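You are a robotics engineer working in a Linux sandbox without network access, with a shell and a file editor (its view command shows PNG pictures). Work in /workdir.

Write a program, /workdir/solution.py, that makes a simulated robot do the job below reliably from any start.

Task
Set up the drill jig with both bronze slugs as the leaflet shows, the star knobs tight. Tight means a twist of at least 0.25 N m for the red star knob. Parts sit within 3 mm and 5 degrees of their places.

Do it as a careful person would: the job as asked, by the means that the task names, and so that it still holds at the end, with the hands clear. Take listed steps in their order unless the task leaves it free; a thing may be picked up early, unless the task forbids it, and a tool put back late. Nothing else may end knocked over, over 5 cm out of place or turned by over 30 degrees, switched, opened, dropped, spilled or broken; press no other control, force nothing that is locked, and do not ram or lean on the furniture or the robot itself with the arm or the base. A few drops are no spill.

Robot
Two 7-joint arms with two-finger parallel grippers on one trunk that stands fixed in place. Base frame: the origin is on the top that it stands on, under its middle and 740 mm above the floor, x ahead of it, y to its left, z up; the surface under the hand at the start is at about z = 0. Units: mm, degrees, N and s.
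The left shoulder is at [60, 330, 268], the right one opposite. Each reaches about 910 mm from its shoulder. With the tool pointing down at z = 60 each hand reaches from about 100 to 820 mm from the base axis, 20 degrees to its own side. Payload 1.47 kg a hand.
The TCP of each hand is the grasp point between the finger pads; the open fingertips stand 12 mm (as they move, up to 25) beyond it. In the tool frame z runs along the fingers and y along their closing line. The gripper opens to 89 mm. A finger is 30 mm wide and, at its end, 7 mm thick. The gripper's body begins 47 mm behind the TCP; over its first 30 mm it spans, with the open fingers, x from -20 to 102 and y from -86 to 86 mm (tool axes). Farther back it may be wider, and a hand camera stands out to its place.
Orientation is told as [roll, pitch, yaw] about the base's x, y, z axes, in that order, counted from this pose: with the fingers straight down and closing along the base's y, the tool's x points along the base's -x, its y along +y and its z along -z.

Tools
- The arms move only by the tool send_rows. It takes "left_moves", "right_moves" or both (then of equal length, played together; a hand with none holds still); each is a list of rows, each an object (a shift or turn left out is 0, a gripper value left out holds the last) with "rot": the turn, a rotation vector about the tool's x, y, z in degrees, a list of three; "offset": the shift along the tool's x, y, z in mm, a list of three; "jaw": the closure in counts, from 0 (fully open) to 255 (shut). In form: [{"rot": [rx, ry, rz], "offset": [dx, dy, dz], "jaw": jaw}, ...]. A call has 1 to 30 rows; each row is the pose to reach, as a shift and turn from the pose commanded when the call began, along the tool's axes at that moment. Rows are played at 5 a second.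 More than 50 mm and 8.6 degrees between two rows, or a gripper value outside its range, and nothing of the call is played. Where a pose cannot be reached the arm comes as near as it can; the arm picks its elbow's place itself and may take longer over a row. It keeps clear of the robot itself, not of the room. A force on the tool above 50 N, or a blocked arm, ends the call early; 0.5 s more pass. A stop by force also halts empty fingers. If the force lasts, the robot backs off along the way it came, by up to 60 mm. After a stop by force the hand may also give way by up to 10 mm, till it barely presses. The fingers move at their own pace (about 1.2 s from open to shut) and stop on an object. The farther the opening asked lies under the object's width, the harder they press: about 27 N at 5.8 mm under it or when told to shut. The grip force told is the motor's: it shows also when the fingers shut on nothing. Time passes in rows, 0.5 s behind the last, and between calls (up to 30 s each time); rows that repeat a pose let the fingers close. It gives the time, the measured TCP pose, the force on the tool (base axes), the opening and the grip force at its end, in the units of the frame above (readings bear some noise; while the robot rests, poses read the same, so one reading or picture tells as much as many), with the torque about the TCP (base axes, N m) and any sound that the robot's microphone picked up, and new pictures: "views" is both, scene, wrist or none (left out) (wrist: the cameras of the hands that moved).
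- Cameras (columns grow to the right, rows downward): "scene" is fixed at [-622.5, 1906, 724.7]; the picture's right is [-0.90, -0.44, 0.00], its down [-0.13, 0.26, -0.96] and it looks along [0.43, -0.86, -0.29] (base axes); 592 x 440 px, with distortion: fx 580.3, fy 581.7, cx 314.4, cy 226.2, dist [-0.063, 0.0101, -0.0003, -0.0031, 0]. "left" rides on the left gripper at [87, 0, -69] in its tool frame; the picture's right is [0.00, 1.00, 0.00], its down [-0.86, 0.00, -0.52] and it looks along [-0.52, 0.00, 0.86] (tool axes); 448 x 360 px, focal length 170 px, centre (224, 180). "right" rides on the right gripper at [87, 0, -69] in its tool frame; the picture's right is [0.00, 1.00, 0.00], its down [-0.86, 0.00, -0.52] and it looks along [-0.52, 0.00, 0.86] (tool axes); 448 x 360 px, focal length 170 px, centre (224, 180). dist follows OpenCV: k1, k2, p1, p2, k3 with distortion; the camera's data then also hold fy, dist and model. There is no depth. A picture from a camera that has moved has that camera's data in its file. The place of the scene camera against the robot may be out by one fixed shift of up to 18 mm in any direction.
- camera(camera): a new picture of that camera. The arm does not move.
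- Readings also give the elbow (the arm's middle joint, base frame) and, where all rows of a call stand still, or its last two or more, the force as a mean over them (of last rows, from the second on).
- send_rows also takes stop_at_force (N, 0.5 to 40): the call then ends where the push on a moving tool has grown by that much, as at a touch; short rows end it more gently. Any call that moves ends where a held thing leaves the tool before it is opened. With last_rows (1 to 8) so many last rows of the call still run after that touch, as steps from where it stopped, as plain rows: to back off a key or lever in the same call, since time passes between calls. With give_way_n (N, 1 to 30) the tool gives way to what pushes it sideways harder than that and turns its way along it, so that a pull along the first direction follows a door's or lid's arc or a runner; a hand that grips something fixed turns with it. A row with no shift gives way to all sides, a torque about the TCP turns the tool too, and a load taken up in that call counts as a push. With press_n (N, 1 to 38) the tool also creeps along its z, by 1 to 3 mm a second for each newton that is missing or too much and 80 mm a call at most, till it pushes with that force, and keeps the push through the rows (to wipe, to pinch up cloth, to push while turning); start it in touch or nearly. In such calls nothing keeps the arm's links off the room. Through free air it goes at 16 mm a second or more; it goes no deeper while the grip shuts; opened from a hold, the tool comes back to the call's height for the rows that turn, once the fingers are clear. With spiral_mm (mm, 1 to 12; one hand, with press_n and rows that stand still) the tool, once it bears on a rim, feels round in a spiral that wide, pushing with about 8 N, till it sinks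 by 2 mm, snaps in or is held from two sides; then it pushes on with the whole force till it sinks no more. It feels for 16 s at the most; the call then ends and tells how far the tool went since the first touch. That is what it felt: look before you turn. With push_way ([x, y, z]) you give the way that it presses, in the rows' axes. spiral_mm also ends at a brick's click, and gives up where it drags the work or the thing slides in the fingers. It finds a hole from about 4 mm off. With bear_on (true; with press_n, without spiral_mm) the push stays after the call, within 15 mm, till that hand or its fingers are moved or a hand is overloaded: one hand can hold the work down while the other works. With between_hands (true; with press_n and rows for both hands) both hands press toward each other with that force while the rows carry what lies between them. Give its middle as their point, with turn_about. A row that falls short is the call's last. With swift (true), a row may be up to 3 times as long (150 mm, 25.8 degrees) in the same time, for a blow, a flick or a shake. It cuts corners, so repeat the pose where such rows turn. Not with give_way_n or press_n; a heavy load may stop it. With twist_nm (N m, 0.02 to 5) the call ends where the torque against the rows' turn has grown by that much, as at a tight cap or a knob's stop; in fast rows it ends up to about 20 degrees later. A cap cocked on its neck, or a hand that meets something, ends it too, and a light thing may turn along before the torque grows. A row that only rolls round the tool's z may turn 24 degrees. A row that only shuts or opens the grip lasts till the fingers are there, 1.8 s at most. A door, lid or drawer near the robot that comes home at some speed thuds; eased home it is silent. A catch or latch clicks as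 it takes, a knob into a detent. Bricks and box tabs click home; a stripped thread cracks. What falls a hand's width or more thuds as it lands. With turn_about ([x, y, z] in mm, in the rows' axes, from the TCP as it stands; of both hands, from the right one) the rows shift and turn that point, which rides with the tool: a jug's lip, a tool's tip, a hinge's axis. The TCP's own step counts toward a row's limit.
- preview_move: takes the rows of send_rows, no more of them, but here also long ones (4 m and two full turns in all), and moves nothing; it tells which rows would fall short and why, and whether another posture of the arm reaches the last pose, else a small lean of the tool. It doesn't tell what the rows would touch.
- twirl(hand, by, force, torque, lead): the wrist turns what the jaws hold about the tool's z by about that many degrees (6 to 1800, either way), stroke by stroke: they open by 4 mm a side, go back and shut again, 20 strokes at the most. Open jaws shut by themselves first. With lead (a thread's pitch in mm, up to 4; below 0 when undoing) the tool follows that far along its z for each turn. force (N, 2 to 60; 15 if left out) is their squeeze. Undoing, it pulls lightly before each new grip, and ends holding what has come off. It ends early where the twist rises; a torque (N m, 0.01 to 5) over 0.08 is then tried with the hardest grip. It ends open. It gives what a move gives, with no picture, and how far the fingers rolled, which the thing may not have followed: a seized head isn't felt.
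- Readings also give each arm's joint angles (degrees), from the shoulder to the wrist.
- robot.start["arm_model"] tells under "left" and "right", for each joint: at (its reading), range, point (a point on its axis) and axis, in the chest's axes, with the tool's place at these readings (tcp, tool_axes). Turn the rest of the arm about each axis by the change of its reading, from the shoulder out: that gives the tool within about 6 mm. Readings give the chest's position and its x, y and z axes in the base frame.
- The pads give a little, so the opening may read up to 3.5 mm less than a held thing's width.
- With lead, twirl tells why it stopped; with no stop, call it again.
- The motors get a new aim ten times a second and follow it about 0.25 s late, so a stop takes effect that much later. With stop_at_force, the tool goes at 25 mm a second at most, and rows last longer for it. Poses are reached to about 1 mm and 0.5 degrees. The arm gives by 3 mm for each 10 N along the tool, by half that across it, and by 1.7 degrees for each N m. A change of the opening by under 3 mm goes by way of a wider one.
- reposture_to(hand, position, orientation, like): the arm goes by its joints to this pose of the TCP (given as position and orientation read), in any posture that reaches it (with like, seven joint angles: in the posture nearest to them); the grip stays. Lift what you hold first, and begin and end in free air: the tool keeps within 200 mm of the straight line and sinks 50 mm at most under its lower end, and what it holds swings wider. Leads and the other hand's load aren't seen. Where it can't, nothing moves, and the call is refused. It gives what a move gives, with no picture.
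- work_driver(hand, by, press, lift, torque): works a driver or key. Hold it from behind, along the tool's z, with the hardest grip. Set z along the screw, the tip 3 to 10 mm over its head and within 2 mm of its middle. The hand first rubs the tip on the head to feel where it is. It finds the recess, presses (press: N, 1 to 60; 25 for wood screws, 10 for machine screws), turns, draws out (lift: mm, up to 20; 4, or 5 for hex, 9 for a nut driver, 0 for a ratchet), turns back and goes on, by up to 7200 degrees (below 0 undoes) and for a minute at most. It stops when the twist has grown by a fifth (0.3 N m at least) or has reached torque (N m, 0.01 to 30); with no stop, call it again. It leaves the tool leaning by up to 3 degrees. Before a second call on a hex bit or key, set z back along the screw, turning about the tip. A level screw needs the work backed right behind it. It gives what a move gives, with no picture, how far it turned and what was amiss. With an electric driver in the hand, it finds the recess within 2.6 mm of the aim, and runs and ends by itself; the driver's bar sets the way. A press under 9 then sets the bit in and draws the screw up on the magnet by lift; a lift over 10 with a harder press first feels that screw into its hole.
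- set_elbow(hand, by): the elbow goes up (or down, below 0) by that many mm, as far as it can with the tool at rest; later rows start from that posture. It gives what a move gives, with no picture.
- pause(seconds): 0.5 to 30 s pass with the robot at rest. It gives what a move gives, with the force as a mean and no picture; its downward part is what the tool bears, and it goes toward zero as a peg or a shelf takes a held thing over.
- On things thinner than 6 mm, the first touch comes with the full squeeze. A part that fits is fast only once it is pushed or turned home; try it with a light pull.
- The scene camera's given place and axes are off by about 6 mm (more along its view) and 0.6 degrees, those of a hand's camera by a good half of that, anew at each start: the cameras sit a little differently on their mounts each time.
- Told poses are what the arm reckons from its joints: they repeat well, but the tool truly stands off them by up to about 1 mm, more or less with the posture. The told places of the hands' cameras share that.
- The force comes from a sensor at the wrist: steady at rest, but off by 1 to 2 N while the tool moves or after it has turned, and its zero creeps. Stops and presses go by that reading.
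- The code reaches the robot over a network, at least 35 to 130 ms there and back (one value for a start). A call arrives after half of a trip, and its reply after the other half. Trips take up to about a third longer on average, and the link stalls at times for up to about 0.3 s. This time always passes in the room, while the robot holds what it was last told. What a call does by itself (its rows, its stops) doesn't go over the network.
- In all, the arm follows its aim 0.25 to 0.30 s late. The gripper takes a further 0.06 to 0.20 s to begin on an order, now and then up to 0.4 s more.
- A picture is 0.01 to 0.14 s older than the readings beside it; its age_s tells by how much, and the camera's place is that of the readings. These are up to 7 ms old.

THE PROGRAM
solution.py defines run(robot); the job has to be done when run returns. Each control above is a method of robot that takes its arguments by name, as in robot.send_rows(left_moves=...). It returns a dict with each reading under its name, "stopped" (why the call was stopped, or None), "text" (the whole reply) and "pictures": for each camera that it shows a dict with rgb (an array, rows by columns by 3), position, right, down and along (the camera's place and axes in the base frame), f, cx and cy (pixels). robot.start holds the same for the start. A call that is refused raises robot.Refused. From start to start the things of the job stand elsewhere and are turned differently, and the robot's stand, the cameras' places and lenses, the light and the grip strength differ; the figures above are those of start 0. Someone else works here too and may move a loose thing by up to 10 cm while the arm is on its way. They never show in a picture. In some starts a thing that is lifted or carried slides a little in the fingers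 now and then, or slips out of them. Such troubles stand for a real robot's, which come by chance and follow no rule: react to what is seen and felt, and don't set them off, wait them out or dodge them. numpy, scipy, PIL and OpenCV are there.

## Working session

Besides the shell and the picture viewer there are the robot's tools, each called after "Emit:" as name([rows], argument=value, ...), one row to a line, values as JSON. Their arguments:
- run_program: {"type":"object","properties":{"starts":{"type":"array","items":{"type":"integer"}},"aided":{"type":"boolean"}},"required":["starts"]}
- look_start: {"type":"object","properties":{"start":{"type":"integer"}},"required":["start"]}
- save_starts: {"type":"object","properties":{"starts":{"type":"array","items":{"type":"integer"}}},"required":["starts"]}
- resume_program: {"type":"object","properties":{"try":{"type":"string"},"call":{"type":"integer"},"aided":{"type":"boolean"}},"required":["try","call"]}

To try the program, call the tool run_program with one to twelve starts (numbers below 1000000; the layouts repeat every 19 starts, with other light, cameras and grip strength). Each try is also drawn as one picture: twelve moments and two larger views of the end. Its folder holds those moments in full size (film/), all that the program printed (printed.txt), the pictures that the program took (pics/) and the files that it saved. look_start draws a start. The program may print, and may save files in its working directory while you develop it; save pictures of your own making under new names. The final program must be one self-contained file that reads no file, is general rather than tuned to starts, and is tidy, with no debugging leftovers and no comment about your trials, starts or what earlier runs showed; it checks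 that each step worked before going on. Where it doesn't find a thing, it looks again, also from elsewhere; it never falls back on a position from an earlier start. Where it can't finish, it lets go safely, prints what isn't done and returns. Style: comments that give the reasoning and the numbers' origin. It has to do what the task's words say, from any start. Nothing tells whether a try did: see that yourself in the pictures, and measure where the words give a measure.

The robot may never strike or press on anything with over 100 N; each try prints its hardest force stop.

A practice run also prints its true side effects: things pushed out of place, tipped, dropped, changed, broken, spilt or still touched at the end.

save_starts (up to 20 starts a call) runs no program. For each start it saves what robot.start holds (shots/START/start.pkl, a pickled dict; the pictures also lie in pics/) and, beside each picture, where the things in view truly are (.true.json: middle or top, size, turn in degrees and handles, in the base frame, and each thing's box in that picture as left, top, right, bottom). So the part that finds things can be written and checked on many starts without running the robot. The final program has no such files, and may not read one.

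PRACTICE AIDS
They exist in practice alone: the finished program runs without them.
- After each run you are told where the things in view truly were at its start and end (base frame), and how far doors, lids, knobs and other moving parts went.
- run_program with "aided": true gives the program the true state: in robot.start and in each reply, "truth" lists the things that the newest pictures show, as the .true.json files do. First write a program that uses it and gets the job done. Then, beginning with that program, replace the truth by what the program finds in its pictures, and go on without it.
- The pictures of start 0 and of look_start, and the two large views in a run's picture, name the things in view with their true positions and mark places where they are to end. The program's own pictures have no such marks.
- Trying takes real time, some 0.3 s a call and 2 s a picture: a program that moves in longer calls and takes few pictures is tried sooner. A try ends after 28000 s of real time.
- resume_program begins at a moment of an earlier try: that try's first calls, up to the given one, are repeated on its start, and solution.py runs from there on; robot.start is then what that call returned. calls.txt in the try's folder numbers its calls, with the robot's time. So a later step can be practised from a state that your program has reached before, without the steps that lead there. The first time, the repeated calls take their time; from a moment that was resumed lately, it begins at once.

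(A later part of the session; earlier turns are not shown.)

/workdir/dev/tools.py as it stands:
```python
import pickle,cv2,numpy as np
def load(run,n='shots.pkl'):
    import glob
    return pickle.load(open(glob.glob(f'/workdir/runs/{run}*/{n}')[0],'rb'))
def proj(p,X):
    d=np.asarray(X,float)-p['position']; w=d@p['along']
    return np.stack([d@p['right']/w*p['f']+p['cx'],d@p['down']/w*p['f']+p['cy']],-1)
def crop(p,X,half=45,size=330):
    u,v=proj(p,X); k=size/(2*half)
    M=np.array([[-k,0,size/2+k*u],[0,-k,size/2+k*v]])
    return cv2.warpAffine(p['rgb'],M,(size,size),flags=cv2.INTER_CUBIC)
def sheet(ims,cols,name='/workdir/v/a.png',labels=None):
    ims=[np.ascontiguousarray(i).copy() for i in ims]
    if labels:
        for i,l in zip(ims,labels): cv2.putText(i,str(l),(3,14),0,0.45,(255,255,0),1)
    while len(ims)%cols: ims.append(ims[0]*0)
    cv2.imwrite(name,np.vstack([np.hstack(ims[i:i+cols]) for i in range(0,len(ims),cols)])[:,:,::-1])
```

```bash
cd /workdir; cat dev/kin.py dev/base.py dev/collect.py dev/measure.py
```

```text
def turns(axis, degrees):
    return Rot.from_rotvec(axis * np.radians(degrees)[..., None]).as_matrix()

class Chain:
    def __init__(self, start, side):
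        model = start['arm_model'][side]
        chest, axes = np.array(start['chest position']), np.array(start['chest axes'])
        self.at, self.limits = np.array(model['at']), np.array(model['range'])
        self.points = np.array(model['point']) @ axes + chest
        self.axes = np.array(model['axis']) @ axes
        self.axes /= np.linalg.norm(self.axes, axis=1, keepdims=True)
        self.tcp = np.array(start[side + '_position']); self.tool = Rof(start[side + '_orientation'])
        self.sense = np.sign(self.axes[0, 2])
    def forward(self, q):
        R, t = np.tile(np.eye(3), (len(q), 1, 1)), np.zeros((len(q), 3))
        points, axes = [], []
        for i in range(7):
            axes.append(R @ self.axes[i]); points.append(R @ self.points[i] + t)
            step = turns(axes[-1], q[:, i] - self.at[i])
            R, t = step @ R, np.einsum('nij,nj->ni', step, t - points[-1]) + points[-1]
        return R @ self.tcp + t, R @ self.tool, np.stack(points, 1), np.stack(axes, 1)
    def solve(self, p, R, q):
        q = np.array(q, float); free = [0, 1, 3, 4, 5, 6]
        for _ in range(25):
            at, tool, points, axes = self.forward(q)
            miss = np.hstack([p - at, 200 * Rot.from_matrix(R @ tool.transpose(0, 2, 1)).as_rotvec()])
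            J = np.concatenate([np.cross(axes, at[:, None] - points), 200 * axes], 2)[:, free]
            step = np.degrees(np.linalg.solve(J @ J.transpose(0, 2, 1) + 100 * np.eye(6), J @ miss[..., None])[..., 0])
            q[:, free] += step / np.maximum(1, np.abs(step).max(1, keepdims=True) / 25)
        return (q + 180) % 360 - 180, np.linalg.norm(miss, axis=1)
    def seed(self, p, R):
        d = p[:, :2] - self.points[0, :2]; phi = np.degrees(np.arctan2(d[:, 1], d[:, 0]))
        yaw = np.degrees(np.arctan2(-R[:, 0, 1], R[:, 1, 1]))
        q = np.tile([0., 10, 0, 120, 0, 55, 0], (len(p), 1))
        q[:, 0] = self.sense * phi; q[:, 6] = self.sense * (180 - (yaw - phi) % 360)
        return q
def repose(a,h,p,o):
    c=Chain(a.r.start,h); R=Rof(o); p=np.array(p,float)
    q,e=c.solve(p[None],R[None],c.seed(p[None],R[None]))
    t=a.last['time_s']
    a.last=a.r.reposture_to(hand=h,position=list(p),orientation=list(map(float,o)),like=list(q[0])); a.cmd[h]=(p,R)
    if a.verbose: print('repose',round(a.last['time_s']-t,1),'s err',np.round(a.pose(h)[0]-p,1),np.round(q[0]),np.round(np.array(a.last[h+'_joint angles'])-q[0]))
def jaw(w): return int(round(np.clip(255*(1-w/89),0,255)))
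def tip(w): return 12+np.sqrt(55**2-(w/2-9)**2)-42.04
import numpy as np, pickle, time
from scipy.spatial.transform import Rotation as Rot
R0=np.diag([-1.,1,-1])
def Rof(o): return Rot.from_euler('xyz',o,degrees=True).as_matrix()@R0
def Oof(R): return Rot.from_matrix(R@R0).as_euler('xyz',degrees=True)
CAMP=np.array([87.,0,-69]); CAMA=np.array([-0.5166,0,0.8562])
SH={'left':np.array([60.,330]),'right':np.array([60.,-330])}
class A:
    def __init__(s,robot):
        s.r=robot; s.last=robot.start; s.shots=[]; s.cmd={h:s.pose(h) for h in ('left','right')}; s.log=[]; s.verbose=True
    def pose(s,h): return np.array(s.last[h+'_position']),Rof(s.last[h+'_orientation'])
    def sync(s,h): s.cmd[h]=s.pose(h)
    def rows(s,h,poses,jaw=None,say=False,**kw):
        for i in range(0,len(poses),30):
            p0,Ra=s.cmd[h]; ch=poses[i:i+30]
            rows=[dict(offset=list(Ra.T@(p-p0)),rot=list(Rot.from_matrix(Ra.T@R).as_rotvec(degrees=True))) for p,R in ch]
            if jaw is not None:
                for r in rows: r['jaw']=jaw
            s.last=s.r.send_rows(**{h+'_moves':rows},**kw); s.cmd[h]=ch[-1]
            s.log.append({k:v for k,v in s.last.items() if k not in('pictures','truth')})
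            p,R=s.pose(h)
            short='short' in s.last['text']
            if s.last['stopped'] or short or 'press_n' in kw or 'give_way_n' in kw:
                s.sync(h); s.say(h,f'END {np.round(poses[-1][0],1)}'); return False
        if say: s.say(h,f'go {np.round(poses[-1][0],1)}')
        return True
    def go(s,h,p,o=None,step=45,hold=0,**kw):
        p0,Ra=s.cmd[h]; Rb=Ra if o is None else Rof(o) if np.ndim(o)==1 else o
        d=np.array(p)-p0; rv=Rot.from_matrix(Ra.T@Rb).as_rotvec(degrees=True)
        n=int(max(1,np.ceil(np.linalg.norm(d)/step),np.ceil(np.linalg.norm(rv)/8)))
        P=[(p0+d*(i+1)/n,Ra@Rot.from_rotvec(rv*(i+1)/n,degrees=True).as_matrix()) for i in range(n)]
        return s.rows(h,P+[P[-1]]*hold,**kw)
    def cyl(s,h,p,R):
        d=p[:2]-SH[h]; phi=np.degrees(np.arctan2(d[1],d[0])); o=Oof(R)
        return np.array([phi,np.hypot(*d),p[2],o[0],o[1],(o[2]-phi)%360])
    def travel(s,h,p,o,**kw):
        a=s.cyl(h,*s.cmd[h]); b=s.cyl(h,np.array(p,float),Rof(o))
        j7=s.last[h+'_joint angles'][6]; est=180-j7 if h=='right' else 180+j7
        a[5]+=360*np.round((est-a[5])/360)
        def at(t):
            c=a+(b-a)*t
            return np.array([*(SH[h]+c[1]*np.array([np.cos(np.radians(c[0])),np.sin(np.radians(c[0]))])),c[2]]),Rof([c[3],c[4],c[5]+c[0]])
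        d=b-a; n=int(max(1,np.ceil(np.linalg.norm([np.radians(d[0])*max(a[1],b[1]),d[1],d[2]])/45),np.ceil(np.linalg.norm([d[3],d[4],d[5]+d[0]])/8)))
        P=[at((i+1)/n) for i in range(n)]
        for i in range(0,n,20):
            if not s.rows(h,P[i:i+20]+([P[-1]] if i+20>=n else []),**kw): return False
        return True
    def say(s,h,tag=''):
        if not s.verbose: return
        l=s.last; keys=[k for k in l]
        extra=[x[:330] for x in l['text'].split('\n') if (x.split(':')[0] not in keys or x.split(':')[0] not in s.r.start) and 'changed by as much' not in x and 'joints allow' not in x and 'stops so far' not in x]
        print(tag,'t',l['time_s'],l[h+'_position'],l[h+'_orientation'],'F',l[h+'_force'],'T',l[h+'_torque'],'w',l[h+'_gripper_width'],l[h+'_gripper_force'],extra or '')
    def pic(s,h,tag=''):
        r=s.r.camera(camera=h); p=dict(r['pictures'][h]); p['hand']=h; p['truth']=r.get('truth'); p['tag']=tag
        p['state']={k:v for k,v in s.last.items() if k not in('pictures','text','truth')}
        s.shots.append(p); return p
    def save(s,n='shots.pkl'): pickle.dump(s.shots,open(n,'wb')); pickle.dump((s.log,s.r.start['arm_model']),open('log.pkl','wb'))
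    def known(s):
        out=[]
        for T in [s.r.start['truth']]+[p['truth'] or [] for p in s.shots]:
            for t in T:
                out=[o for o in out if not(o['name']==t['name'] and np.linalg.norm(np.subtract(o['centre'],t['centre']))<15)]+[t]
        return out
PARK={'left':([220,640,300],[0,0,180]),'right':([220,-640,300],[0,0,180])}
import numpy as np, pickle, time
from scipy.spatial.transform import Rotation as Rot
R0=np.diag([-1.,1,-1])
def Rof(o): return Rot.from_euler('xyz',o,degrees=True).as_matrix()@R0
def Oof(R): return Rot.from_matrix(R@R0).as_euler('xyz',degrees=True)
CAMP=np.array([87.,0,-69]); CAMA=np.array([-0.5166,0,0.8562])
SH={'left':np.array([60.,330]),'right':np.array([60.,-330])}
class A:
    def __init__(s,robot):
        s.r=robot; s.last=robot.start; s.shots=[]; s.cmd={h:s.pose(h) for h in ('left','right')}; s.log=[]; s.verbose=True
    def pose(s,h): return np.array(s.last[h+'_position']),Rof(s.last[h+'_orientation'])
    def sync(s,h): s.cmd[h]=s.pose(h)
    def rows(s,h,poses,jaw=None,say=False,**kw):
        for i in range(0,len(poses),30):
            p0,Ra=s.cmd[h]; ch=poses[i:i+30]
            rows=[dict(offset=list(Ra.T@(p-p0)),rot=list(Rot.from_matrix(Ra.T@R).as_rotvec(degrees=True))) for p,R in ch]
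            if jaw is not None:
                for r in rows: r['jaw']=jaw
            s.last=s.r.send_rows(**{h+'_moves':rows},**kw); s.cmd[h]=ch[-1]
            s.log.append({k:v for k,v in s.last.items() if k not in('pictures','truth')})
            p,R=s.pose(h)
            short='short' in s.last['text']
            if s.last['stopped'] or short or 'press_n' in kw or 'give_way_n' in kw:
                s.sync(h); s.say(h,f'END {np.round(poses[-1][0],1)}'); return False
        if say: s.say(h,f'go {np.round(poses[-1][0],1)}')
        return True
    def go(s,h,p,o=None,step=45,hold=0,**kw):
        p0,Ra=s.cmd[h]; Rb=Ra if o is None else Rof(o) if np.ndim(o)==1 else o
        d=np.array(p)-p0; rv=Rot.from_matrix(Ra.T@Rb).as_rotvec(degrees=True)
        n=int(max(1,np.ceil(np.linalg.norm(d)/step),np.ceil(np.linalg.norm(rv)/8)))
        P=[(p0+d*(i+1)/n,Ra@Rot.from_rotvec(rv*(i+1)/n,degrees=True).as_matrix()) for i in range(n)]
        return s.rows(h,P+[P[-1]]*hold,**kw)
    def cyl(s,h,p,R):
        d=p[:2]-SH[h]; phi=np.degrees(np.arctan2(d[1],d[0])); o=Oof(R)
        return np.array([phi,np.hypot(*d),p[2],o[0],o[1],(o[2]-phi)%360])
    def travel(s,h,p,o,**kw):
        a=s.cyl(h,*s.cmd[h]); b=s.cyl(h,np.array(p,float),Rof(o))
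        j7=s.last[h+'_joint angles'][6]; est=180-j7 if h=='right' else 180+j7
        a[5]+=360*np.round((est-a[5])/360)
        def at(t):
            c=a+(b-a)*t
            return np.array([*(SH[h]+c[1]*np.array([np.cos(np.radians(c[0])),np.sin(np.radians(c[0]))])),c[2]]),Rof([c[3],c[4],c[5]+c[0]])
        d=b-a; n=int(max(1,np.ceil(np.linalg.norm([np.radians(d[0])*max(a[1],b[1]),d[1],d[2]])/45),np.ceil(np.linalg.norm([d[3],d[4],d[5]+d[0]])/8)))
        P=[at((i+1)/n) for i in range(n)]
        for i in range(0,n,20):
            if not s.rows(h,P[i:i+20]+([P[-1]] if i+20>=n else []),**kw): return False
        return True
    def say(s,h,tag=''):
        if not s.verbose: return
        l=s.last; keys=[k for k in l]
        extra=[x[:330] for x in l['text'].split('\n') if (x.split(':')[0] not in keys or x.split(':')[0] not in s.r.start) and 'changed by as much' not in x and 'joints allow' not in x and 'stops so far' not in x]
        print(tag,'t',l['time_s'],l[h+'_position'],l[h+'_orientation'],'F',l[h+'_force'],'T',l[h+'_torque'],'w',l[h+'_gripper_width'],l[h+'_gripper_force'],extra or '')
    def pic(s,h,tag=''):
        r=s.r.camera(camera=h); p=dict(r['pictures'][h]); p['hand']=h; p['truth']=r.get('truth'); p['tag']=tag
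        p['state']={k:v for k,v in s.last.items() if k not in('pictures','text','truth')}
        s.shots.append(p); return p
    def save(s,n='shots.pkl'): pickle.dump(s.shots,open(n,'wb')); pickle.dump((s.log,s.r.start['arm_model']),open('log.pkl','wb'))
    def known(s):
        out=[]
        for T in [s.r.start['truth']]+[p['truth'] or [] for p in s.shots]:
            for t in T:
                out=[o for o in out if not(o['name']==t['name'] and np.linalg.norm(np.subtract(o['centre'],t['centre']))<15)]+[t]
        return out
PARK={'left':([220,640,300],[0,0,180]),'right':([220,-640,300],[0,0,180])}
def turns(axis, degrees):
    return Rot.from_rotvec(axis * np.radians(degrees)[..., None]).as_matrix()

class Chain:
    def __init__(self, start, side):
        model = start['arm_model'][side]
        chest, axes = np.array(start['chest position']), np.array(start['chest axes'])
        self.at, self.limits = np.array(model['at']), np.array(model['range'])
        self.points = np.array(model['point']) @ axes + chest
        self.axes = np.array(model['axis']) @ axes
        self.axes /= np.linalg.norm(self.axes, axis=1, keepdims=True)
        self.tcp = np.array(start[side + '_position']); self.tool = Rof(start[side + '_orientation'])
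        self.sense = np.sign(self.axes[0, 2])
    def forward(self, q):
        R, t = np.tile(np.eye(3), (len(q), 1, 1)), np.zeros((len(q), 3))
        points, axes = [], []
        for i in range(7):
            axes.append(R @ self.axes[i]); points.append(R @ self.points[i] + t)
            step = turns(axes[-1], q[:, i] - self.at[i])
            R, t = step @ R, np.einsum('nij,nj->ni', step, t - points[-1]) + points[-1]
        return R @ self.tcp + t, R @ self.tool, np.stack(points, 1), np.stack(axes, 1)
    def solve(self, p, R, q):
        q = np.array(q, float); free = [0, 1, 3, 4, 5, 6]
        for _ in range(25):
            at, tool, points, axes = self.forward(q)
            miss = np.hstack([p - at, 200 * Rot.from_matrix(R @ tool.transpose(0, 2, 1)).as_rotvec()])
            J = np.concatenate([np.cross(axes, at[:, None] - points), 200 * axes], 2)[:, free]
            step = np.degrees(np.linalg.solve(J @ J.transpose(0, 2, 1) + 100 * np.eye(6), J @ miss[..., None])[..., 0])
            q[:, free] += step / np.maximum(1, np.abs(step).max(1, keepdims=True) / 25)
        return (q + 180) % 360 - 180, np.linalg.norm(miss, axis=1)
    def seed(self, p, R):
        d = p[:, :2] - self.points[0, :2]; phi = np.degrees(np.arctan2(d[:, 1], d[:, 0]))
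        yaw = np.degrees(np.arctan2(-R[:, 0, 1], R[:, 1, 1]))
        q = np.tile([0., 10, 0, 120, 0, 55, 0], (len(p), 1))
        q[:, 0] = self.sense * phi; q[:, 6] = self.sense * (180 - (yaw - phi) % 360)
        return q
def repose(a,h,p,o):
    c=Chain(a.r.start,h); R=Rof(o); p=np.array(p,float)
    q,e=c.solve(p[None],R[None],c.seed(p[None],R[None]))
    t=a.last['time_s']
    a.last=a.r.reposture_to(hand=h,position=list(p),orientation=list(map(float,o)),like=list(q[0])); a.cmd[h]=(p,R)
    if a.verbose: print('repose',round(a.last['time_s']-t,1),'s err',np.round(a.pose(h)[0]-p,1),np.round(q[0]),np.round(np.array(a.last[h+'_joint angles'])-q[0]))
def jaw(w): return int(round(np.clip(255*(1-w/89),0,255)))
def tip(w): return 12+np.sqrt(55**2-(w/2-9)**2)-42.04
def run(robot):
    a=A(robot); a.verbose=False; t0=time.time()
    B=np.array([t for t in robot.start['truth'] if t['name']=='jig base'][0]['centre']); B[2]=0
    def rad(h,p): return np.linalg.norm(np.array(p[:2])-SH[h])
    def hop(h,p,o):
        p0,R=a.cmd[h]
        if p0[2]<199: a.go(h,[p0[0],p0[1],200])
        try: repose(a,h,[p[0],p[1],max(200,p[2])],o)
        except robot.Refused as e: print('refused',h,np.round(p),str(e)[:90]); return False
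        return p[2]>=200 or a.go(h,p,hold=1)
    def phi(h,p): return a.cyl(h,np.array(p,float),R0)[0]
    hop('left',*PARK['left'])
    for h in ('right','left'):
        if h=='left': hop('right',*PARK['right'])
        if rad(h,B)<650:
            hop(h,B+[0,0,200],[0,0,45+phi(h,B)])
            for k,ps in enumerate((45,135,225,315)):
                a.travel(h,B+[0,0,170 if k%2 else 130],[0,0,ps+phi(h,B)]); a.pic(h,'cal')
        for xr,yaw,sg in ((-170,90,1),(40,-90,-1)):
            first=True
            for yr in np.arange(-420,421,105)[::sg]:
                p=B+[xr,yr+sg*30,150]
                if min(SH,key=lambda g:rad(g,p))!=h: continue
                d=p[:2]-SH[h]; p[:2]=SH[h]+d*max(1,260/np.linalg.norm(d))
                if first: first=not hop(h,p,[0,0,yaw])
                else: a.travel(h,p,[0,0,yaw])
                a.pic(h,'survey')
    things=[t for t in a.known() if t['name'].split()[-1] in ('ring','slug','pillar','leaf','guide','washer','knob')]
    def arm(p):
        c=[h for h in SH if 215<rad(h,p)<700]
        return min(c,key=lambda h:abs(rad(h,p)-420)) if c else None
    for h in ('left','right'):
        if h=='right': hop('left',*PARK['left'])
        for i,t in enumerate(sorted([t for t in things if arm(t['centre'])==h],key=lambda t:t['centre'][1])):
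            c=np.array(t['centre']); z=130 if (abs(c[0]-B[0])<120 and abs(c[1]-B[1])<130) else 112
            for k,ps in enumerate((135,225) if i%2 else (225,135)):
                o=[0,0,ps+phi(h,c)]
                if k==0 and not hop(h,[c[0],c[1],z],o): break
                if k: a.travel(h,[c[0],c[1],z],o)
                a.pic(h,('close',t))
    print('done',round(time.time()-t0),len(a.shots),len(things),[t['centre'] for t in things if not arm(t['centre'])])
    a.save()
"""Offline: free-geometry fits, to measure the base and the parts."""
import sys; sys.path.insert(0,'/workdir/dev')
from tools import *
from scipy.spatial.transform import Rotation as Rot
from scipy.optimize import least_squares
def corr(p,c):
    A=np.array([p['right'],p['down'],p['along']]).T
    q=dict(p); q['position']=p['position']+A@c[:3]; A=A@Rot.from_rotvec(c[3:6],degrees=True).as_matrix()
    q['right'],q['down'],q['along']=A.T; q['f']=p['f']*(1+(c[6]/100 if len(c)>6 else 0)); return q
def circle(x,y,z,r,n):
    a=np.arange(n)*2*np.pi/n
    return np.stack([x+r*np.cos(a),y+r*np.sin(a),z+0*a],1),np.stack([-np.sin(a),np.cos(a),0*a],1)
def line(a,b,n):
    a=np.array(a,float);b=np.array(b,float);t=(np.arange(n)+.5)[:,None]/n
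    return a+(b-a)*t,np.tile((b-a)/np.linalg.norm(b-a),(n,1))
def edges(p,P,T,reach):
    uv=proj(p,P); t=proj(p,P+T*.5)-uv; t/=np.linalg.norm(t,axis=1,keepdims=True)+1e-9; n=t[:,::-1]*[1,-1]
    s=np.arange(-reach-1,reach+1.01,.25)
    img=p['rgb'].astype('f4'); prof=0
    for k in(-1,0,1):
        q=(uv[:,None]+s[None,:,None]*n[:,None]+k*t[:,None]).astype('f4')
        prof=prof+cv2.remap(img,q[...,0],q[...,1],cv2.INTER_LINEAR)/3
    g=np.linalg.norm(prof[:,4:]-prof[:,:-4],axis=2); s=s[2:-2]
    w=g*np.exp(-.5*(s/reach)**2); pk=(g[:,1:-1]>=g[:,2:])&(g[:,1:-1]>=g[:,:-2])
    i=np.argmax(w[:,1:-1]*pk,1)+1; r=np.arange(len(P)); a,b,c=g[r,i-1],g[r,i],g[r,i+1]
    off=s[i]+.25*np.clip(.5*(a-c)/np.minimum(a-2*b+c,-1e-6),-1,1)
    ok=(b>12)&(uv[:,0]>4)&(uv[:,0]<443)&(uv[:,1]>4)&(uv[:,1]<205)
    return uv+off[:,None]*n,n,ok
def solve(x,model,nv,reaches,prior):
    """model(x,i)->(cam,P,T,vis)"""
    x=np.array(x,float); x0=x.copy()
    for reach in reaches:
        M=[]
        for i in range(nv):
            p,P,T,vis=model(x,i); q,n,ok=edges(p,P,T,reach); M.append((q,n,ok&vis))
        def f(x):
            out=[]
            for i,(q,n,ok) in enumerate(M):
                p,P,T,_=model(x,i); out.append((((proj(p,P)-q)*n).sum(1))[ok])
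            return np.concatenate(out+[(x-x0)/prior*.3])
        r=least_squares(f,x,loss='cauchy',f_scale=max(.35,reach/6),max_nfev=12); x=r.x
    return x,np.median(np.abs(r.fun))
def overlay(p,P,X,half,size):
    im=crop(p,X,half,size); k=size/(2*half); c=proj(p,X)
    for u in (c-proj(p,P))*k+size/2: cv2.circle(im,(int(u[0]*8),int(u[1]*8)),8,(255,0,255),-1,cv2.LINE_AA,3)
    return im
def basemodel(g):
    px,pr,hx,hr,sy,lx,lw,lh,sx,ssy,sr,X,Y=g
    E=[line([-X,-95,28],[-X,95,28],30),line([X,-95,28],[X,95,28],30),line([-60,-Y,28],[60,-Y,28],20),line([-60,Y,28],[60,Y,28],20)]
    for s in(-1,1):
        E+=[circle(px,s*sy,28,pr,40),circle(hx,s*sy,28,hr,16),line([lx-lh+1,s*lw,28],[lx+lh-1,s*lw,28],8),line([lx+s*lh,-lw+1,28],[lx+s*lh,lw-1,28],16)]
        E+=[circle(t*sx,s*ssy,28,sr,12) for t in(-1,1)]
    return np.vstack([e[0] for e in E]),np.vstack([e[1] for e in E])
G0=[-34,22,44,6,50,-52,23,7.3,53,88,5.5,65,100]
def calib(s,h,B,free=False):
    V=[p for p in s if p['hand']==h and p['tag']=='cal']
    def model(x,i):
        P,T=basemodel(x[11:] if free else G0); R=Rot.from_rotvec([0,0,x[10]],degrees=True).as_matrix()
        return corr(V[i],x[:7]),P@R.T+x[7:10],T@R.T,np.ones(len(P),bool)
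    x,e=solve([0]*7+[B[0],B[1],0,0]+(G0 if free else []),model,len(V),(7,5,4,3,2,1.5,1.2),np.array([5]*3+[.5]*3+[1]+[3,3,1,1]+([1]*13 if free else [])))
    return x,e,[overlay(model(x,i)[0],model(x,i)[1],[B[0],B[1],28],150,600) for i in range(2)]
if __name__=='__main__':
    np.set_printoptions(precision=2,suppress=True,linewidth=200)
    for r in('005_start0','005_start10'):
        s=load(r)
        for h in('left','right'):
            x,e,im=calib(s,h,[410,30],True); print(r,h,x[:7],x[7:11],round(e,2),'\n   ',x[11:])
    sheet(im,2)
```

Emit:
run_program(starts=[30,31,32,33,34,35,36,37], aided=true)

```text
start 30: the program ran to its end; ended at 185 s after 140 calls; force stops 0; side effects: none; picture: runs/009_start30/film.png
truly, at the start (base frame, mm): white seat ring middle [498.0, 85.0, 19.0], turned 153.0 degrees; bronze slug middle [276.0, 31.0, 26.0], turned -39.0 degrees; blue jig leaf middle [362.0, 269.0, 14.0], turned -79.0 degrees; black drill guide middle [405.0, 113.0, 19.0], turned 57.0 degrees; thick washer middle [255.0, 105.0, 18.0], turned -90.0 degrees; white seat ring middle [412.0, -232.0, 19.0], turned 3.0 degrees; bronze slug middle [162.0, 3.0, 18.0], turned -31.0 degrees; rest pillar middle [244.0, -32.0, 39.0], turned -132.0 degrees; blue jig leaf middle [377.0, -413.0, 14.0], turned 98.0 degrees; black drill guide middle [145.0, -108.0, 11.0], turned -130.0 degrees; thick washer middle [255.0, -245.0, 18.0], turned -90.0 degrees; red star knob middle [153.0, 93.0, 12.0], turned 149.0 degrees; red star knob middle [197.0, -404.0, 14.0], turned -33.0 degrees; jig base middle [410.0, -70.0, 51.0], turned -90.0 degrees; drill jig leaflet middle [638.0, -70.0, 133.0], turned -90.0 degrees; jig kit board middle [370.0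, -70.0, 10.0], turned -90.0 degrees
truly, at the end (base frame, mm): white seat ring middle [498.0, 85.0, 19.0], turned 153.0 degrees; bronze slug middle [276.0, 31.0, 26.0], turned -39.0 degrees; rest pillar middle [89.0, 170.0, 31.0], turned -97.0 degrees; blue jig leaf middle [362.0, 269.0, 14.0], turned -79.0 degrees; black drill guide middle [405.0, 113.0, 19.0], turned 57.0 degrees; thick washer middle [255.0, 105.0, 18.0], turned -90.0 degrees; white seat ring middle [412.0, -232.0, 19.0], turned 3.0 degrees; bronze slug middle [162.0, 3.0, 18.0], turned -31.0 degrees; rest pillar middle [244.0, -32.0, 39.0], turned -132.0 degrees; blue jig leaf middle [377.0, -413.0, 14.0], turned 98.0 degrees; black drill guide middle [145.0, -108.0, 11.0], turned -130.0 degrees; thick washer middle [255.0, -245.0, 18.0], turned -90.0 degrees; red star knob middle [153.0, 93.0, 12.0], turned 149.0 degrees; red star knob middle [197.0, -404.0, 14.0], turned -33.0 degrees; jig kit board middle [370.0, -70.0, 10.0], turned -90.0 degrees; jig base middle [410.0, -70.0, 51.0], turned -90.0 degrees
truly, parts that move: brown mailer left inner wall turns from 90 (shut) to 0 (open) degrees: 0 at the start, 0 to 0 on the way, 0 at the end; brown mailer left lid wing turns from 90 (shut) to 0 (open) degrees: 0 at the start, 0 to 0 on the way, 0 at the end
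refused right [ 89. 170. 112.] it found no way there; nothing moved
done 250 50 14 [[197.0, -404.0, 14.0]]

start 31: the program ran to its end; ended at 163 s after 131 calls; force stops 0; side effects: none; picture: runs/009_start31/film.png
truly, at the start (base frame, mm): white seat ring middle [146.0, 238.0, 16.0], turned 119.0 degrees; bronze slug middle [190.0, 101.0, 26.0], turned -68.0 degrees; rest pillar middle [235.0, -7.0, 39.0], turned 35.0 degrees; blue jig leaf middle [308.0, 224.0, 14.0], turned -90.0 degrees; black drill guide middle [174.0, 180.0, 19.0], turned 134.0 degrees; thick washer middle [205.0, 255.0, 18.0], turned -90.0 degrees; white seat ring middle [413.0, -243.0, 19.0], turned 53.0 degrees; bronze slug middle [277.0, -270.0, 26.0], turned 47.0 degrees; rest pillar middle [511.0, -170.0, 9.0], turned -89.0 degrees; blue jig leaf middle [106.0, -115.0, 6.0], turned -123.0 degrees; black drill guide middle [243.0, 76.0, 19.0], turned 40.0 degrees; thick washer middle [205.0, -95.0, 18.0], turned -90.0 degrees; red star knob middle [231.0, 174.0, 20.0], turned 69.0 degrees; red star knob middle [390.0, -83.0, 20.0], turned 104.0 degrees; jig base middle [360.0, 80.0, 51.0], turned -90.0 degrees; drill jig leaflet middle [588.0, 80.0, 133.0], turned -90.0 degrees
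truly, at the end (base frame, mm): white seat ring middle [146.0, 238.0, 16.0], turned 119.0 degrees; bronze slug middle [190.0, 101.0, 26.0], turned -68.0 degrees; rest pillar middle [235.0, -7.0, 39.0], turned 35.0 degrees; blue jig leaf middle [308.0, 224.0, 14.0], turned -90.0 degrees; black drill guide middle [174.0, 180.0, 19.0], turned 134.0 degrees; thick washer middle [205.0, 255.0, 18.0], turned -90.0 degrees; white seat ring middle [413.0, -243.0, 19.0], turned 53.0 degrees; bronze slug middle [277.0, -270.0, 26.0], turned 47.0 degrees; rest pillar middle [511.0, -170.0, 9.0], turned -89.0 degrees; blue jig leaf middle [106.0, -115.0, 6.0], turned -123.0 degrees; black drill guide middle [243.0, 76.0, 19.0], turned 40.0 degrees; thick washer middle [205.0, -95.0, 18.0], turned -90.0 degrees; red star knob middle [231.0, 174.0, 20.0], turned 69.0 degrees; red star knob middle [390.0, -83.0, 20.0], turned 104.0 degrees; jig kit board middle [320.0, 80.0, 10.0], turned -90.0 degrees; jig base middle [360.0, 80.0, 51.0], turned -90.0 degrees
truly, parts that move: brown mailer left back ear turns from 90 (shut) to 0 (open) degrees: 0 at the start, 0 to 0 on the way, 0 at the end; brown mailer left lid wing turns from 90 (shut) to 0 (open) degrees: 0 at the start, 0 to 0 on the way, 0 at the end
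refused right [231. 174. 112.] it found no way there; nothing moved
refused right [174. 180. 112.] it found no way there; nothing moved
refused right [146. 238. 112.] it found no way there; nothing moved
refused right [205. 255. 112.] it found no way there; nothing moved
done 230 46 14 []

start 32: the program ran to its end; ended at 174 s after 135 calls; force stops 0; side effects: none; picture: runs/009_start32/film.png
truly, at the start (base frame, mm): white seat ring middle [158.0, 154.0, 11.0], turned 100.0 degrees; bronze slug middle [233.0, -24.0, 26.0], turned 105.0 degrees; rest pillar middle [395.0, -95.0, 39.0], turned 60.0 degrees; blue jig leaf middle [511.0, 320.0, 16.0], turned 142.0 degrees; black drill guide middle [248.0, 57.0, 19.0], turned 110.0 degrees; thick washer middle [255.0, 205.0, 18.0], turned -90.0 degrees; white seat ring middle [429.0, -317.0, 19.0], turned 31.0 degrees; bronze slug middle [292.0, 132.0, 26.0], turned -9.0 degrees; rest pillar middle [409.0, 161.0, 39.0], turned -145.0 degrees; blue jig leaf middle [221.0, -303.0, 14.0], turned -81.0 degrees; black drill guide middle [200.0, -172.0, 11.0], turned -174.0 degrees; thick washer middle [255.0, -145.0, 18.0], turned -90.0 degrees; red star knob middle [293.0, -25.0, 20.0], turned -12.0 degrees; red star knob middle [194.0, -83.0, 14.0], turned 142.0 degrees; jig base middle [410.0, 30.0, 51.0], turned -90.0 degrees; jig kit board middle [370.0, 30.0, 10.0], turned -90.0 degrees
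truly, at the end (base frame, mm): white seat ring middle [158.0, 154.0, 11.0], turned 100.0 degrees; bronze slug middle [233.0, -24.0, 26.0], turned 105.0 degrees; rest pillar middle [395.0, -95.0, 39.0], turned 60.0 degrees; blue jig leaf middle [511.0, 320.0, 16.0], turned 142.0 degrees; black drill guide middle [248.0, 57.0, 19.0], turned 110.0 degrees; thick washer middle [255.0, 205.0, 18.0], turned -90.0 degrees; white seat ring middle [429.0, -317.0, 19.0], turned 31.0 degrees; bronze slug middle [292.0, 132.0, 26.0], turned -9.0 degrees; rest pillar middle [409.0, 161.0, 39.0], turned -145.0 degrees; blue jig leaf middle [221.0, -303.0, 14.0], turned -81.0 degrees; black drill guide middle [200.0, -172.0, 11.0], turned -174.0 degrees; thick washer middle [255.0, -145.0, 18.0], turned -90.0 degrees; red star knob middle [293.0, -25.0, 20.0], turned -12.0 degrees; red star knob middle [194.0, -83.0, 14.0], turned 142.0 degrees; jig kit board middle [370.0, 30.0, 10.0], turned -90.0 degrees; jig base middle [410.0, 30.0, 51.0], turned -90.0 degrees
truly, parts that move: brown mailer left back ear turns from 90 (shut) to 0 (open) degrees: 0 at the start, 0 to 0 on the way, 0 at the end
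refused left [ 221. -303.  112.] it found no way there; nothing moved
refused left [ 200. -172.  112.] it found no way there; nothing moved
refused right [158. 154. 112.] it found no way there; nothing moved
done 243 48 14 []

start 33: the program ran to its end; ended at 174 s after 135 calls; force stops 0; side effects: none; picture: runs/009_start33/film.png
truly, at the start (base frame, mm): white seat ring middle [359.0, 304.0, 19.0], turned -124.0 degrees; bronze slug middle [240.0, -15.0, 26.0], turned 79.0 degrees; rest pillar middle [307.0, 1.0, 39.0], turned 145.0 degrees; blue jig leaf middle [262.0, 278.0, 14.0], turned -176.0 degrees; black drill guide middle [82.0, 115.0, 11.0], turned -47.0 degrees; thick washer middle [255.0, 155.0, 18.0], turned -90.0 degrees; white seat ring middle [233.0, -287.0, 19.0], turned -17.0 degrees; bronze slug middle [128.0, -54.0, 18.0], turned -126.0 degrees; rest pillar middle [171.0, -134.0, 31.0], turned -22.0 degrees; blue jig leaf middle [388.0, -333.0, 18.0], turned -166.0 degrees; black drill guide middle [182.0, 43.0, 11.0], turned 12.0 degrees; thick washer middle [255.0, -195.0, 18.0], turned -90.0 degrees; red star knob middle [440.0, 125.0, 20.0], turned 58.0 degrees; red star knob middle [127.0, -192.0, 12.0], turned -162.0 degrees; jig base middle [410.0, -20.0, 51.0], turned -90.0 degrees; jig kit board middle [370.0, -20.0, 10.0], turned -90.0 degrees
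truly, at the end (base frame, mm): white seat ring middle [359.0, 304.0, 19.0], turned -124.0 degrees; bronze slug middle [240.0, -15.0, 26.0], turned 79.0 degrees; rest pillar middle [307.0, 1.0, 39.0], turned 145.0 degrees; blue jig leaf middle [262.0, 278.0, 14.0], turned -176.0 degrees; black drill guide middle [82.0, 115.0, 11.0], turned -47.0 degrees; thick washer middle [255.0, 155.0, 18.0], turned -90.0 degrees; bronze slug middle [128.0, -54.0, 18.0], turned -126.0 degrees; rest pillar middle [171.0, -134.0, 31.0], turned -22.0 degrees; blue jig leaf middle [388.0, -333.0, 18.0], turned -166.0 degrees; black drill guide middle [182.0, 43.0, 11.0], turned 12.0 degrees; thick washer middle [255.0, -195.0, 18.0], turned -90.0 degrees; red star knob middle [440.0, 125.0, 20.0], turned 58.0 degrees; red star knob middle [127.0, -192.0, 12.0], turned -162.0 degrees; jig kit board middle [370.0, -20.0, 10.0], turned -90.0 degrees; jig base middle [410.0, -20.0, 51.0], turned -90.0 degrees; blue t-shirt middle [549.0, 517.0, 50.0], its own corners (two of the hem, then the upper outer ends) [[506.0, 418.0, 6.0], [525.0, 450.0, 5.0], [589.0, 420.0, 35.0], [574.0, 420.0, 8.0]], the middle of its top edge [571.0, 575.0, 82.0], 13% lying open
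refused left [ 233. -287.  112.] it found no way there; nothing moved
refused left [ 127. -192.  112.] it found no way there; nothing moved
refused left [ 171. -134.  112.] it found no way there; nothing moved
done 242 48 14 []

start 34: the program crashed; ended at 0 s after 0 calls; force stops 0; side effects: none; picture: runs/009_start34/film.png
truly, at the start (base frame, mm): white seat ring middle [226.0, -46.0, 19.0], turned -175.0 degrees; bronze slug middle [370.0, -218.0, 26.0], turned -48.0 degrees; rest pillar middle [486.0, -72.0, 39.0], turned -101.0 degrees; blue jig leaf middle [397.0, -133.0, 21.0], turned -95.0 degrees; black drill guide middle [416.0, -75.0, 19.0], turned 108.0 degrees; thick washer middle [255.0, -195.0, 18.0], turned -90.0 degrees; white seat ring middle [321.0, -699.0, 19.0], turned -35.0 degrees; bronze slug middle [224.0, -440.0, 26.0], turned -43.0 degrees; rest pillar middle [476.0, -556.0, 39.0], turned -75.0 degrees; blue jig leaf middle [155.0, -630.0, 6.0], turned -154.0 degrees; black drill guide middle [522.0, -657.0, 19.0], turned 107.0 degrees; thick washer middle [255.0, -545.0, 18.0], turned -90.0 degrees; red star knob middle [261.0, -327.0, 20.0], turned -53.0 degrees; address label middle [264.0, -870.0, 75.0], turned -90.0 degrees; blue t-shirt middle [549.0, 167.0, 50.0], its own corners (two of the hem, then the upper outer ends) [[506.0, 68.0, 6.0], [525.0, 100.0, 5.0], [589.0, 70.0, 35.0], [574.0, 70.0, 8.0]], the middle of its top edge [571.0, 226.0, 82.0], 13% lying open; laundry tub middle [555.0, 170.0, 45.0], turned -180.0 degrees
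truly, at the end (base frame, mm): white seat ring middle [226.0, -46.0, 19.0], turned -175.0 degrees; bronze slug middle [370.0, -218.0, 26.0], turned -48.0 degrees; rest pillar middle [486.0, -72.0, 39.0], turned -101.0 degrees; blue jig leaf middle [397.0, -133.0, 21.0], turned -95.0 degrees; black drill guide middle [416.0, -75.0, 19.0], turned 108.0 degrees; thick washer middle [255.0, -195.0, 18.0], turned -90.0 degrees; white seat ring middle [321.0, -699.0, 19.0], turned -35.0 degrees; bronze slug middle [224.0, -440.0, 26.0], turned -43.0 degrees; rest pillar middle [476.0, -556.0, 39.0], turned -75.0 degrees; blue jig leaf middle [155.0, -630.0, 6.0], turned -154.0 degrees; black drill guide middle [522.0, -657.0, 19.0], turned 107.0 degrees; thick washer middle [255.0, -545.0, 18.0], turned -90.0 degrees; red star knob middle [261.0, -327.0, 20.0], turned -53.0 degrees; address label middle [264.0, -870.0, 75.0], turned -90.0 degrees; blue t-shirt middle [549.0, 167.0, 50.0], its own corners (two of the hem, then the upper outer ends) [[506.0, 68.0, 6.0], [525.0, 100.0, 5.0], [589.0, 70.0, 35.0], [574.0, 70.0, 8.0]], the middle of its top edge [571.0, 226.0, 82.0], 13% lying open; laundry tub middle [555.0, 170.0, 45.0], turned -180.0 degrees
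Traceback (most recent call last):
  File "solution.py", line 111, in run
    B=np.array([t for t in robot.start['truth'] if t['name']=='jig base'][0]['centre']); B[2]=0
               ~~~~~~~~~~~~~~~~~~~~~~~~~~~~~~~~~~~~~~~~~~~~~~~~~~~~~~~~~~^^^
IndexError: list index out of range

start 35: the program ran to its end; ended at 175 s after 140 calls; force stops 0; side effects: none; picture: runs/009_start35/film.png
truly, at the start (base frame, mm): white seat ring middle [466.0, 247.0, 19.0], turned -133.0 degrees; bronze slug middle [385.0, 232.0, 26.0], turned -168.0 degrees; rest pillar middle [451.0, 113.0, 39.0], turned 121.0 degrees; blue jig leaf middle [281.0, 23.0, 14.0], turned 144.0 degrees; black drill guide middle [273.0, 222.0, 19.0], turned 48.0 degrees; thick washer middle [255.0, 105.0, 18.0], turned -90.0 degrees; white seat ring middle [367.0, -237.0, 19.0], turned -60.0 degrees; bronze slug middle [242.0, -410.0, 26.0], turned -48.0 degrees; rest pillar middle [322.0, -315.0, 40.0], turned 105.0 degrees; blue jig leaf middle [215.0, -127.0, 14.0], turned -136.0 degrees; black drill guide middle [503.0, -53.0, 19.0], turned -89.0 degrees; thick washer middle [255.0, -245.0, 18.0], turned -90.0 degrees; red star knob middle [135.0, 225.0, 12.0], turned -159.0 degrees; red star knob middle [350.0, -404.0, 20.0], turned -171.0 degrees; jig base middle [410.0, -70.0, 51.0], turned -90.0 degrees; jig kit board middle [370.0, -70.0, 10.0], turned -90.0 degrees
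truly, at the end (base frame, mm): white seat ring middle [466.0, 247.0, 19.0], turned -133.0 degrees; bronze slug middle [385.0, 232.0, 26.0], turned -168.0 degrees; rest pillar middle [451.0, 113.0, 39.0], turned 121.0 degrees; blue jig leaf middle [281.0, 23.0, 14.0], turned 144.0 degrees; black drill guide middle [273.0, 222.0, 19.0], turned 48.0 degrees; thick washer middle [255.0, 105.0, 18.0], turned -90.0 degrees; white seat ring middle [367.0, -237.0, 19.0], turned -60.0 degrees; rest pillar middle [322.0, -315.0, 40.0], turned 105.0 degrees; blue jig leaf middle [215.0, -127.0, 14.0], turned -136.0 degrees; black drill guide middle [503.0, -53.0, 19.0], turned -89.0 degrees; thick washer middle [255.0, -245.0, 18.0], turned -90.0 degrees; red star knob middle [135.0, 225.0, 12.0], turned -159.0 degrees; red star knob middle [350.0, -404.0, 20.0], turned -171.0 degrees; jig kit board middle [370.0, -70.0, 10.0], turned -90.0 degrees; jig base middle [410.0, -70.0, 51.0], turned -90.0 degrees; blue t-shirt middle [549.0, 467.0, 50.0], its own corners (two of the hem, then the upper outer ends) [[506.0, 368.0, 6.0], [525.0, 400.0, 5.0], [589.0, 370.0, 35.0], [574.0, 370.0, 8.0]], the middle of its top edge [571.0, 525.0, 82.0], 13% lying open
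refused right [135. 225. 112.] it found no way there; nothing moved
done 243 50 14 [[242.0, -410.0, 26.0]]

start 36: the program ran to its end; ended at 192 s after 150 calls; force stops 0; side effects: none; picture: runs/009_start36/film.png
truly, at the start (base frame, mm): white seat ring middle [486.0, 193.0, 19.0], turned 149.0 degrees; bronze slug middle [380.0, 357.0, 26.0], turned -47.0 degrees; rest pillar middle [251.0, 336.0, 39.0], turned 160.0 degrees; blue jig leaf middle [264.0, 65.0, 14.0], turned 38.0 degrees; black drill guide middle [118.0, 34.0, 11.0], turned 68.0 degrees; thick washer middle [255.0, 205.0, 18.0], turned -90.0 degrees; white seat ring middle [520.0, -231.0, 19.0], turned -151.0 degrees; bronze slug middle [297.0, 158.0, 26.0], turned 134.0 degrees; rest pillar middle [225.0, -27.0, 39.0], turned -176.0 degrees; blue jig leaf middle [391.0, -228.0, 21.0], turned -144.0 degrees; black drill guide middle [175.0, -64.0, 11.0], turned 77.0 degrees; thick washer middle [255.0, -145.0, 18.0], turned -90.0 degrees; red star knob middle [171.0, 19.0, 12.0], turned -72.0 degrees; red star knob middle [283.0, -72.0, 20.0], turned -104.0 degrees; jig base middle [410.0, 30.0, 51.0], turned -90.0 degrees; drill jig leaflet middle [638.0, 30.0, 133.0], turned -90.0 degrees
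truly, at the end (base frame, mm): white seat ring middle [486.0, 193.0, 19.0], turned 149.0 degrees; bronze slug middle [380.0, 357.0, 26.0], turned -47.0 degrees; rest pillar middle [251.0, 336.0, 39.0], turned 160.0 degrees; blue jig leaf middle [264.0, 65.0, 14.0], turned 38.0 degrees; black drill guide middle [118.0, 34.0, 11.0], turned 68.0 degrees; thick washer middle [255.0, 205.0, 18.0], turned -90.0 degrees; white seat ring middle [520.0, -231.0, 19.0], turned -151.0 degrees; bronze slug middle [297.0, 158.0, 26.0], turned 134.0 degrees; rest pillar middle [225.0, -27.0, 39.0], turned -176.0 degrees; blue jig leaf middle [391.0, -228.0, 21.0], turned -144.0 degrees; black drill guide middle [175.0, -64.0, 11.0], turned 77.0 degrees; red star knob middle [171.0, 19.0, 12.0], turned -72.0 degrees; red star knob middle [283.0, -72.0, 20.0], turned -104.0 degrees; jig kit board middle [370.0, 30.0, 10.0], turned -90.0 degrees; jig base middle [410.0, 30.0, 51.0], turned -90.0 degrees; blue t-shirt middle [549.0, 567.0, 50.0], its own corners (two of the hem, then the upper outer ends) [[506.0, 468.0, 6.0], [525.0, 500.0, 5.0], [589.0, 470.0, 35.0], [574.0, 470.0, 8.0]], the middle of its top edge [571.0, 625.0, 82.0], 13% lying open
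truly, parts that move: brown mailer left wall top turns from 90 (shut) to 0 (open) degrees: 0 at the start, 0 to 0 on the way, 0 at the end
done 264 54 14 []

start 37: the program ran to its end; ended at 188 s after 145 calls; force stops 0; side effects: none; picture: runs/009_start37/film.png
truly, at the start (base frame, mm): white seat ring middle [216.0, 135.0, 19.0], turned -99.0 degrees; bronze slug middle [277.0, 375.0, 26.0], turned 62.0 degrees; rest pillar middle [202.0, 73.0, 31.0], turned -136.0 degrees; blue jig leaf middle [444.0, 339.0, 14.0], turned 69.0 degrees; thick washer middle [255.0, 205.0, 18.0], turned -90.0 degrees; white seat ring middle [325.0, -305.0, 19.0], turned 55.0 degrees; bronze slug middle [296.0, 100.0, 26.0], turned -50.0 degrees; rest pillar middle [293.0, 29.0, 39.0], turned -46.0 degrees; blue jig leaf middle [271.0, -246.0, 14.0], turned 90.0 degrees; black drill guide middle [438.0, -131.0, 19.0], turned -28.0 degrees; thick washer middle [255.0, -145.0, 18.0], turned -90.0 degrees; red star knob middle [150.0, -20.0, 12.0], turned -23.0 degrees; red star knob middle [402.0, -297.0, 20.0], turned -112.0 degrees; jig base middle [410.0, 30.0, 51.0], turned -90.0 degrees; drill jig leaflet middle [638.0, 30.0, 133.0], turned -90.0 degrees; jig kit board middle [370.0, 30.0, 10.0], turned -90.0 degrees
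truly, at the end (base frame, mm): white seat ring middle [216.0, 135.0, 19.0], turned -99.0 degrees; bronze slug middle [277.0, 375.0, 26.0], turned 62.0 degrees; rest pillar middle [202.0, 73.0, 31.0], turned -136.0 degrees; blue jig leaf middle [444.0, 339.0, 14.0], turned 69.0 degrees; black drill guide middle [96.0, 161.0, 11.0], turned 123.0 degrees; thick washer middle [255.0, 205.0, 18.0], turned -90.0 degrees; white seat ring middle [325.0, -305.0, 19.0], turned 55.0 degrees; bronze slug middle [296.0, 100.0, 26.0], turned -50.0 degrees; rest pillar middle [293.0, 29.0, 39.0], turned -46.0 degrees; blue jig leaf middle [271.0, -246.0, 14.0], turned 90.0 degrees; black drill guide middle [438.0, -131.0, 19.0], turned -28.0 degrees; thick washer middle [255.0, -145.0, 18.0], turned -90.0 degrees; red star knob middle [150.0, -20.0, 12.0], turned -23.0 degrees; red star knob middle [402.0, -297.0, 20.0], turned -112.0 degrees; jig kit board middle [370.0, 30.0, 10.0], turned -90.0 degrees; jig base middle [410.0, 30.0, 51.0], turned -90.0 degrees
truly, parts that move: brown mailer left lid wing turns from 90 (shut) to 0 (open) degrees: 0 at the start, 0 to 0 on the way, 0 at the end; brown mailer left wall top turns from 90 (shut) to 0 (open) degrees: 0 at the start, 0 to 0 on the way, 0 at the end; brown mailer left inner wall turns from 90 (shut) to 0 (open) degrees: 0 at the start, 0 to 0 on the way, 0 at the end
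refused right [ 96. 161. 112.] it found no way there; nothing moved
done 256 52 14 []
```

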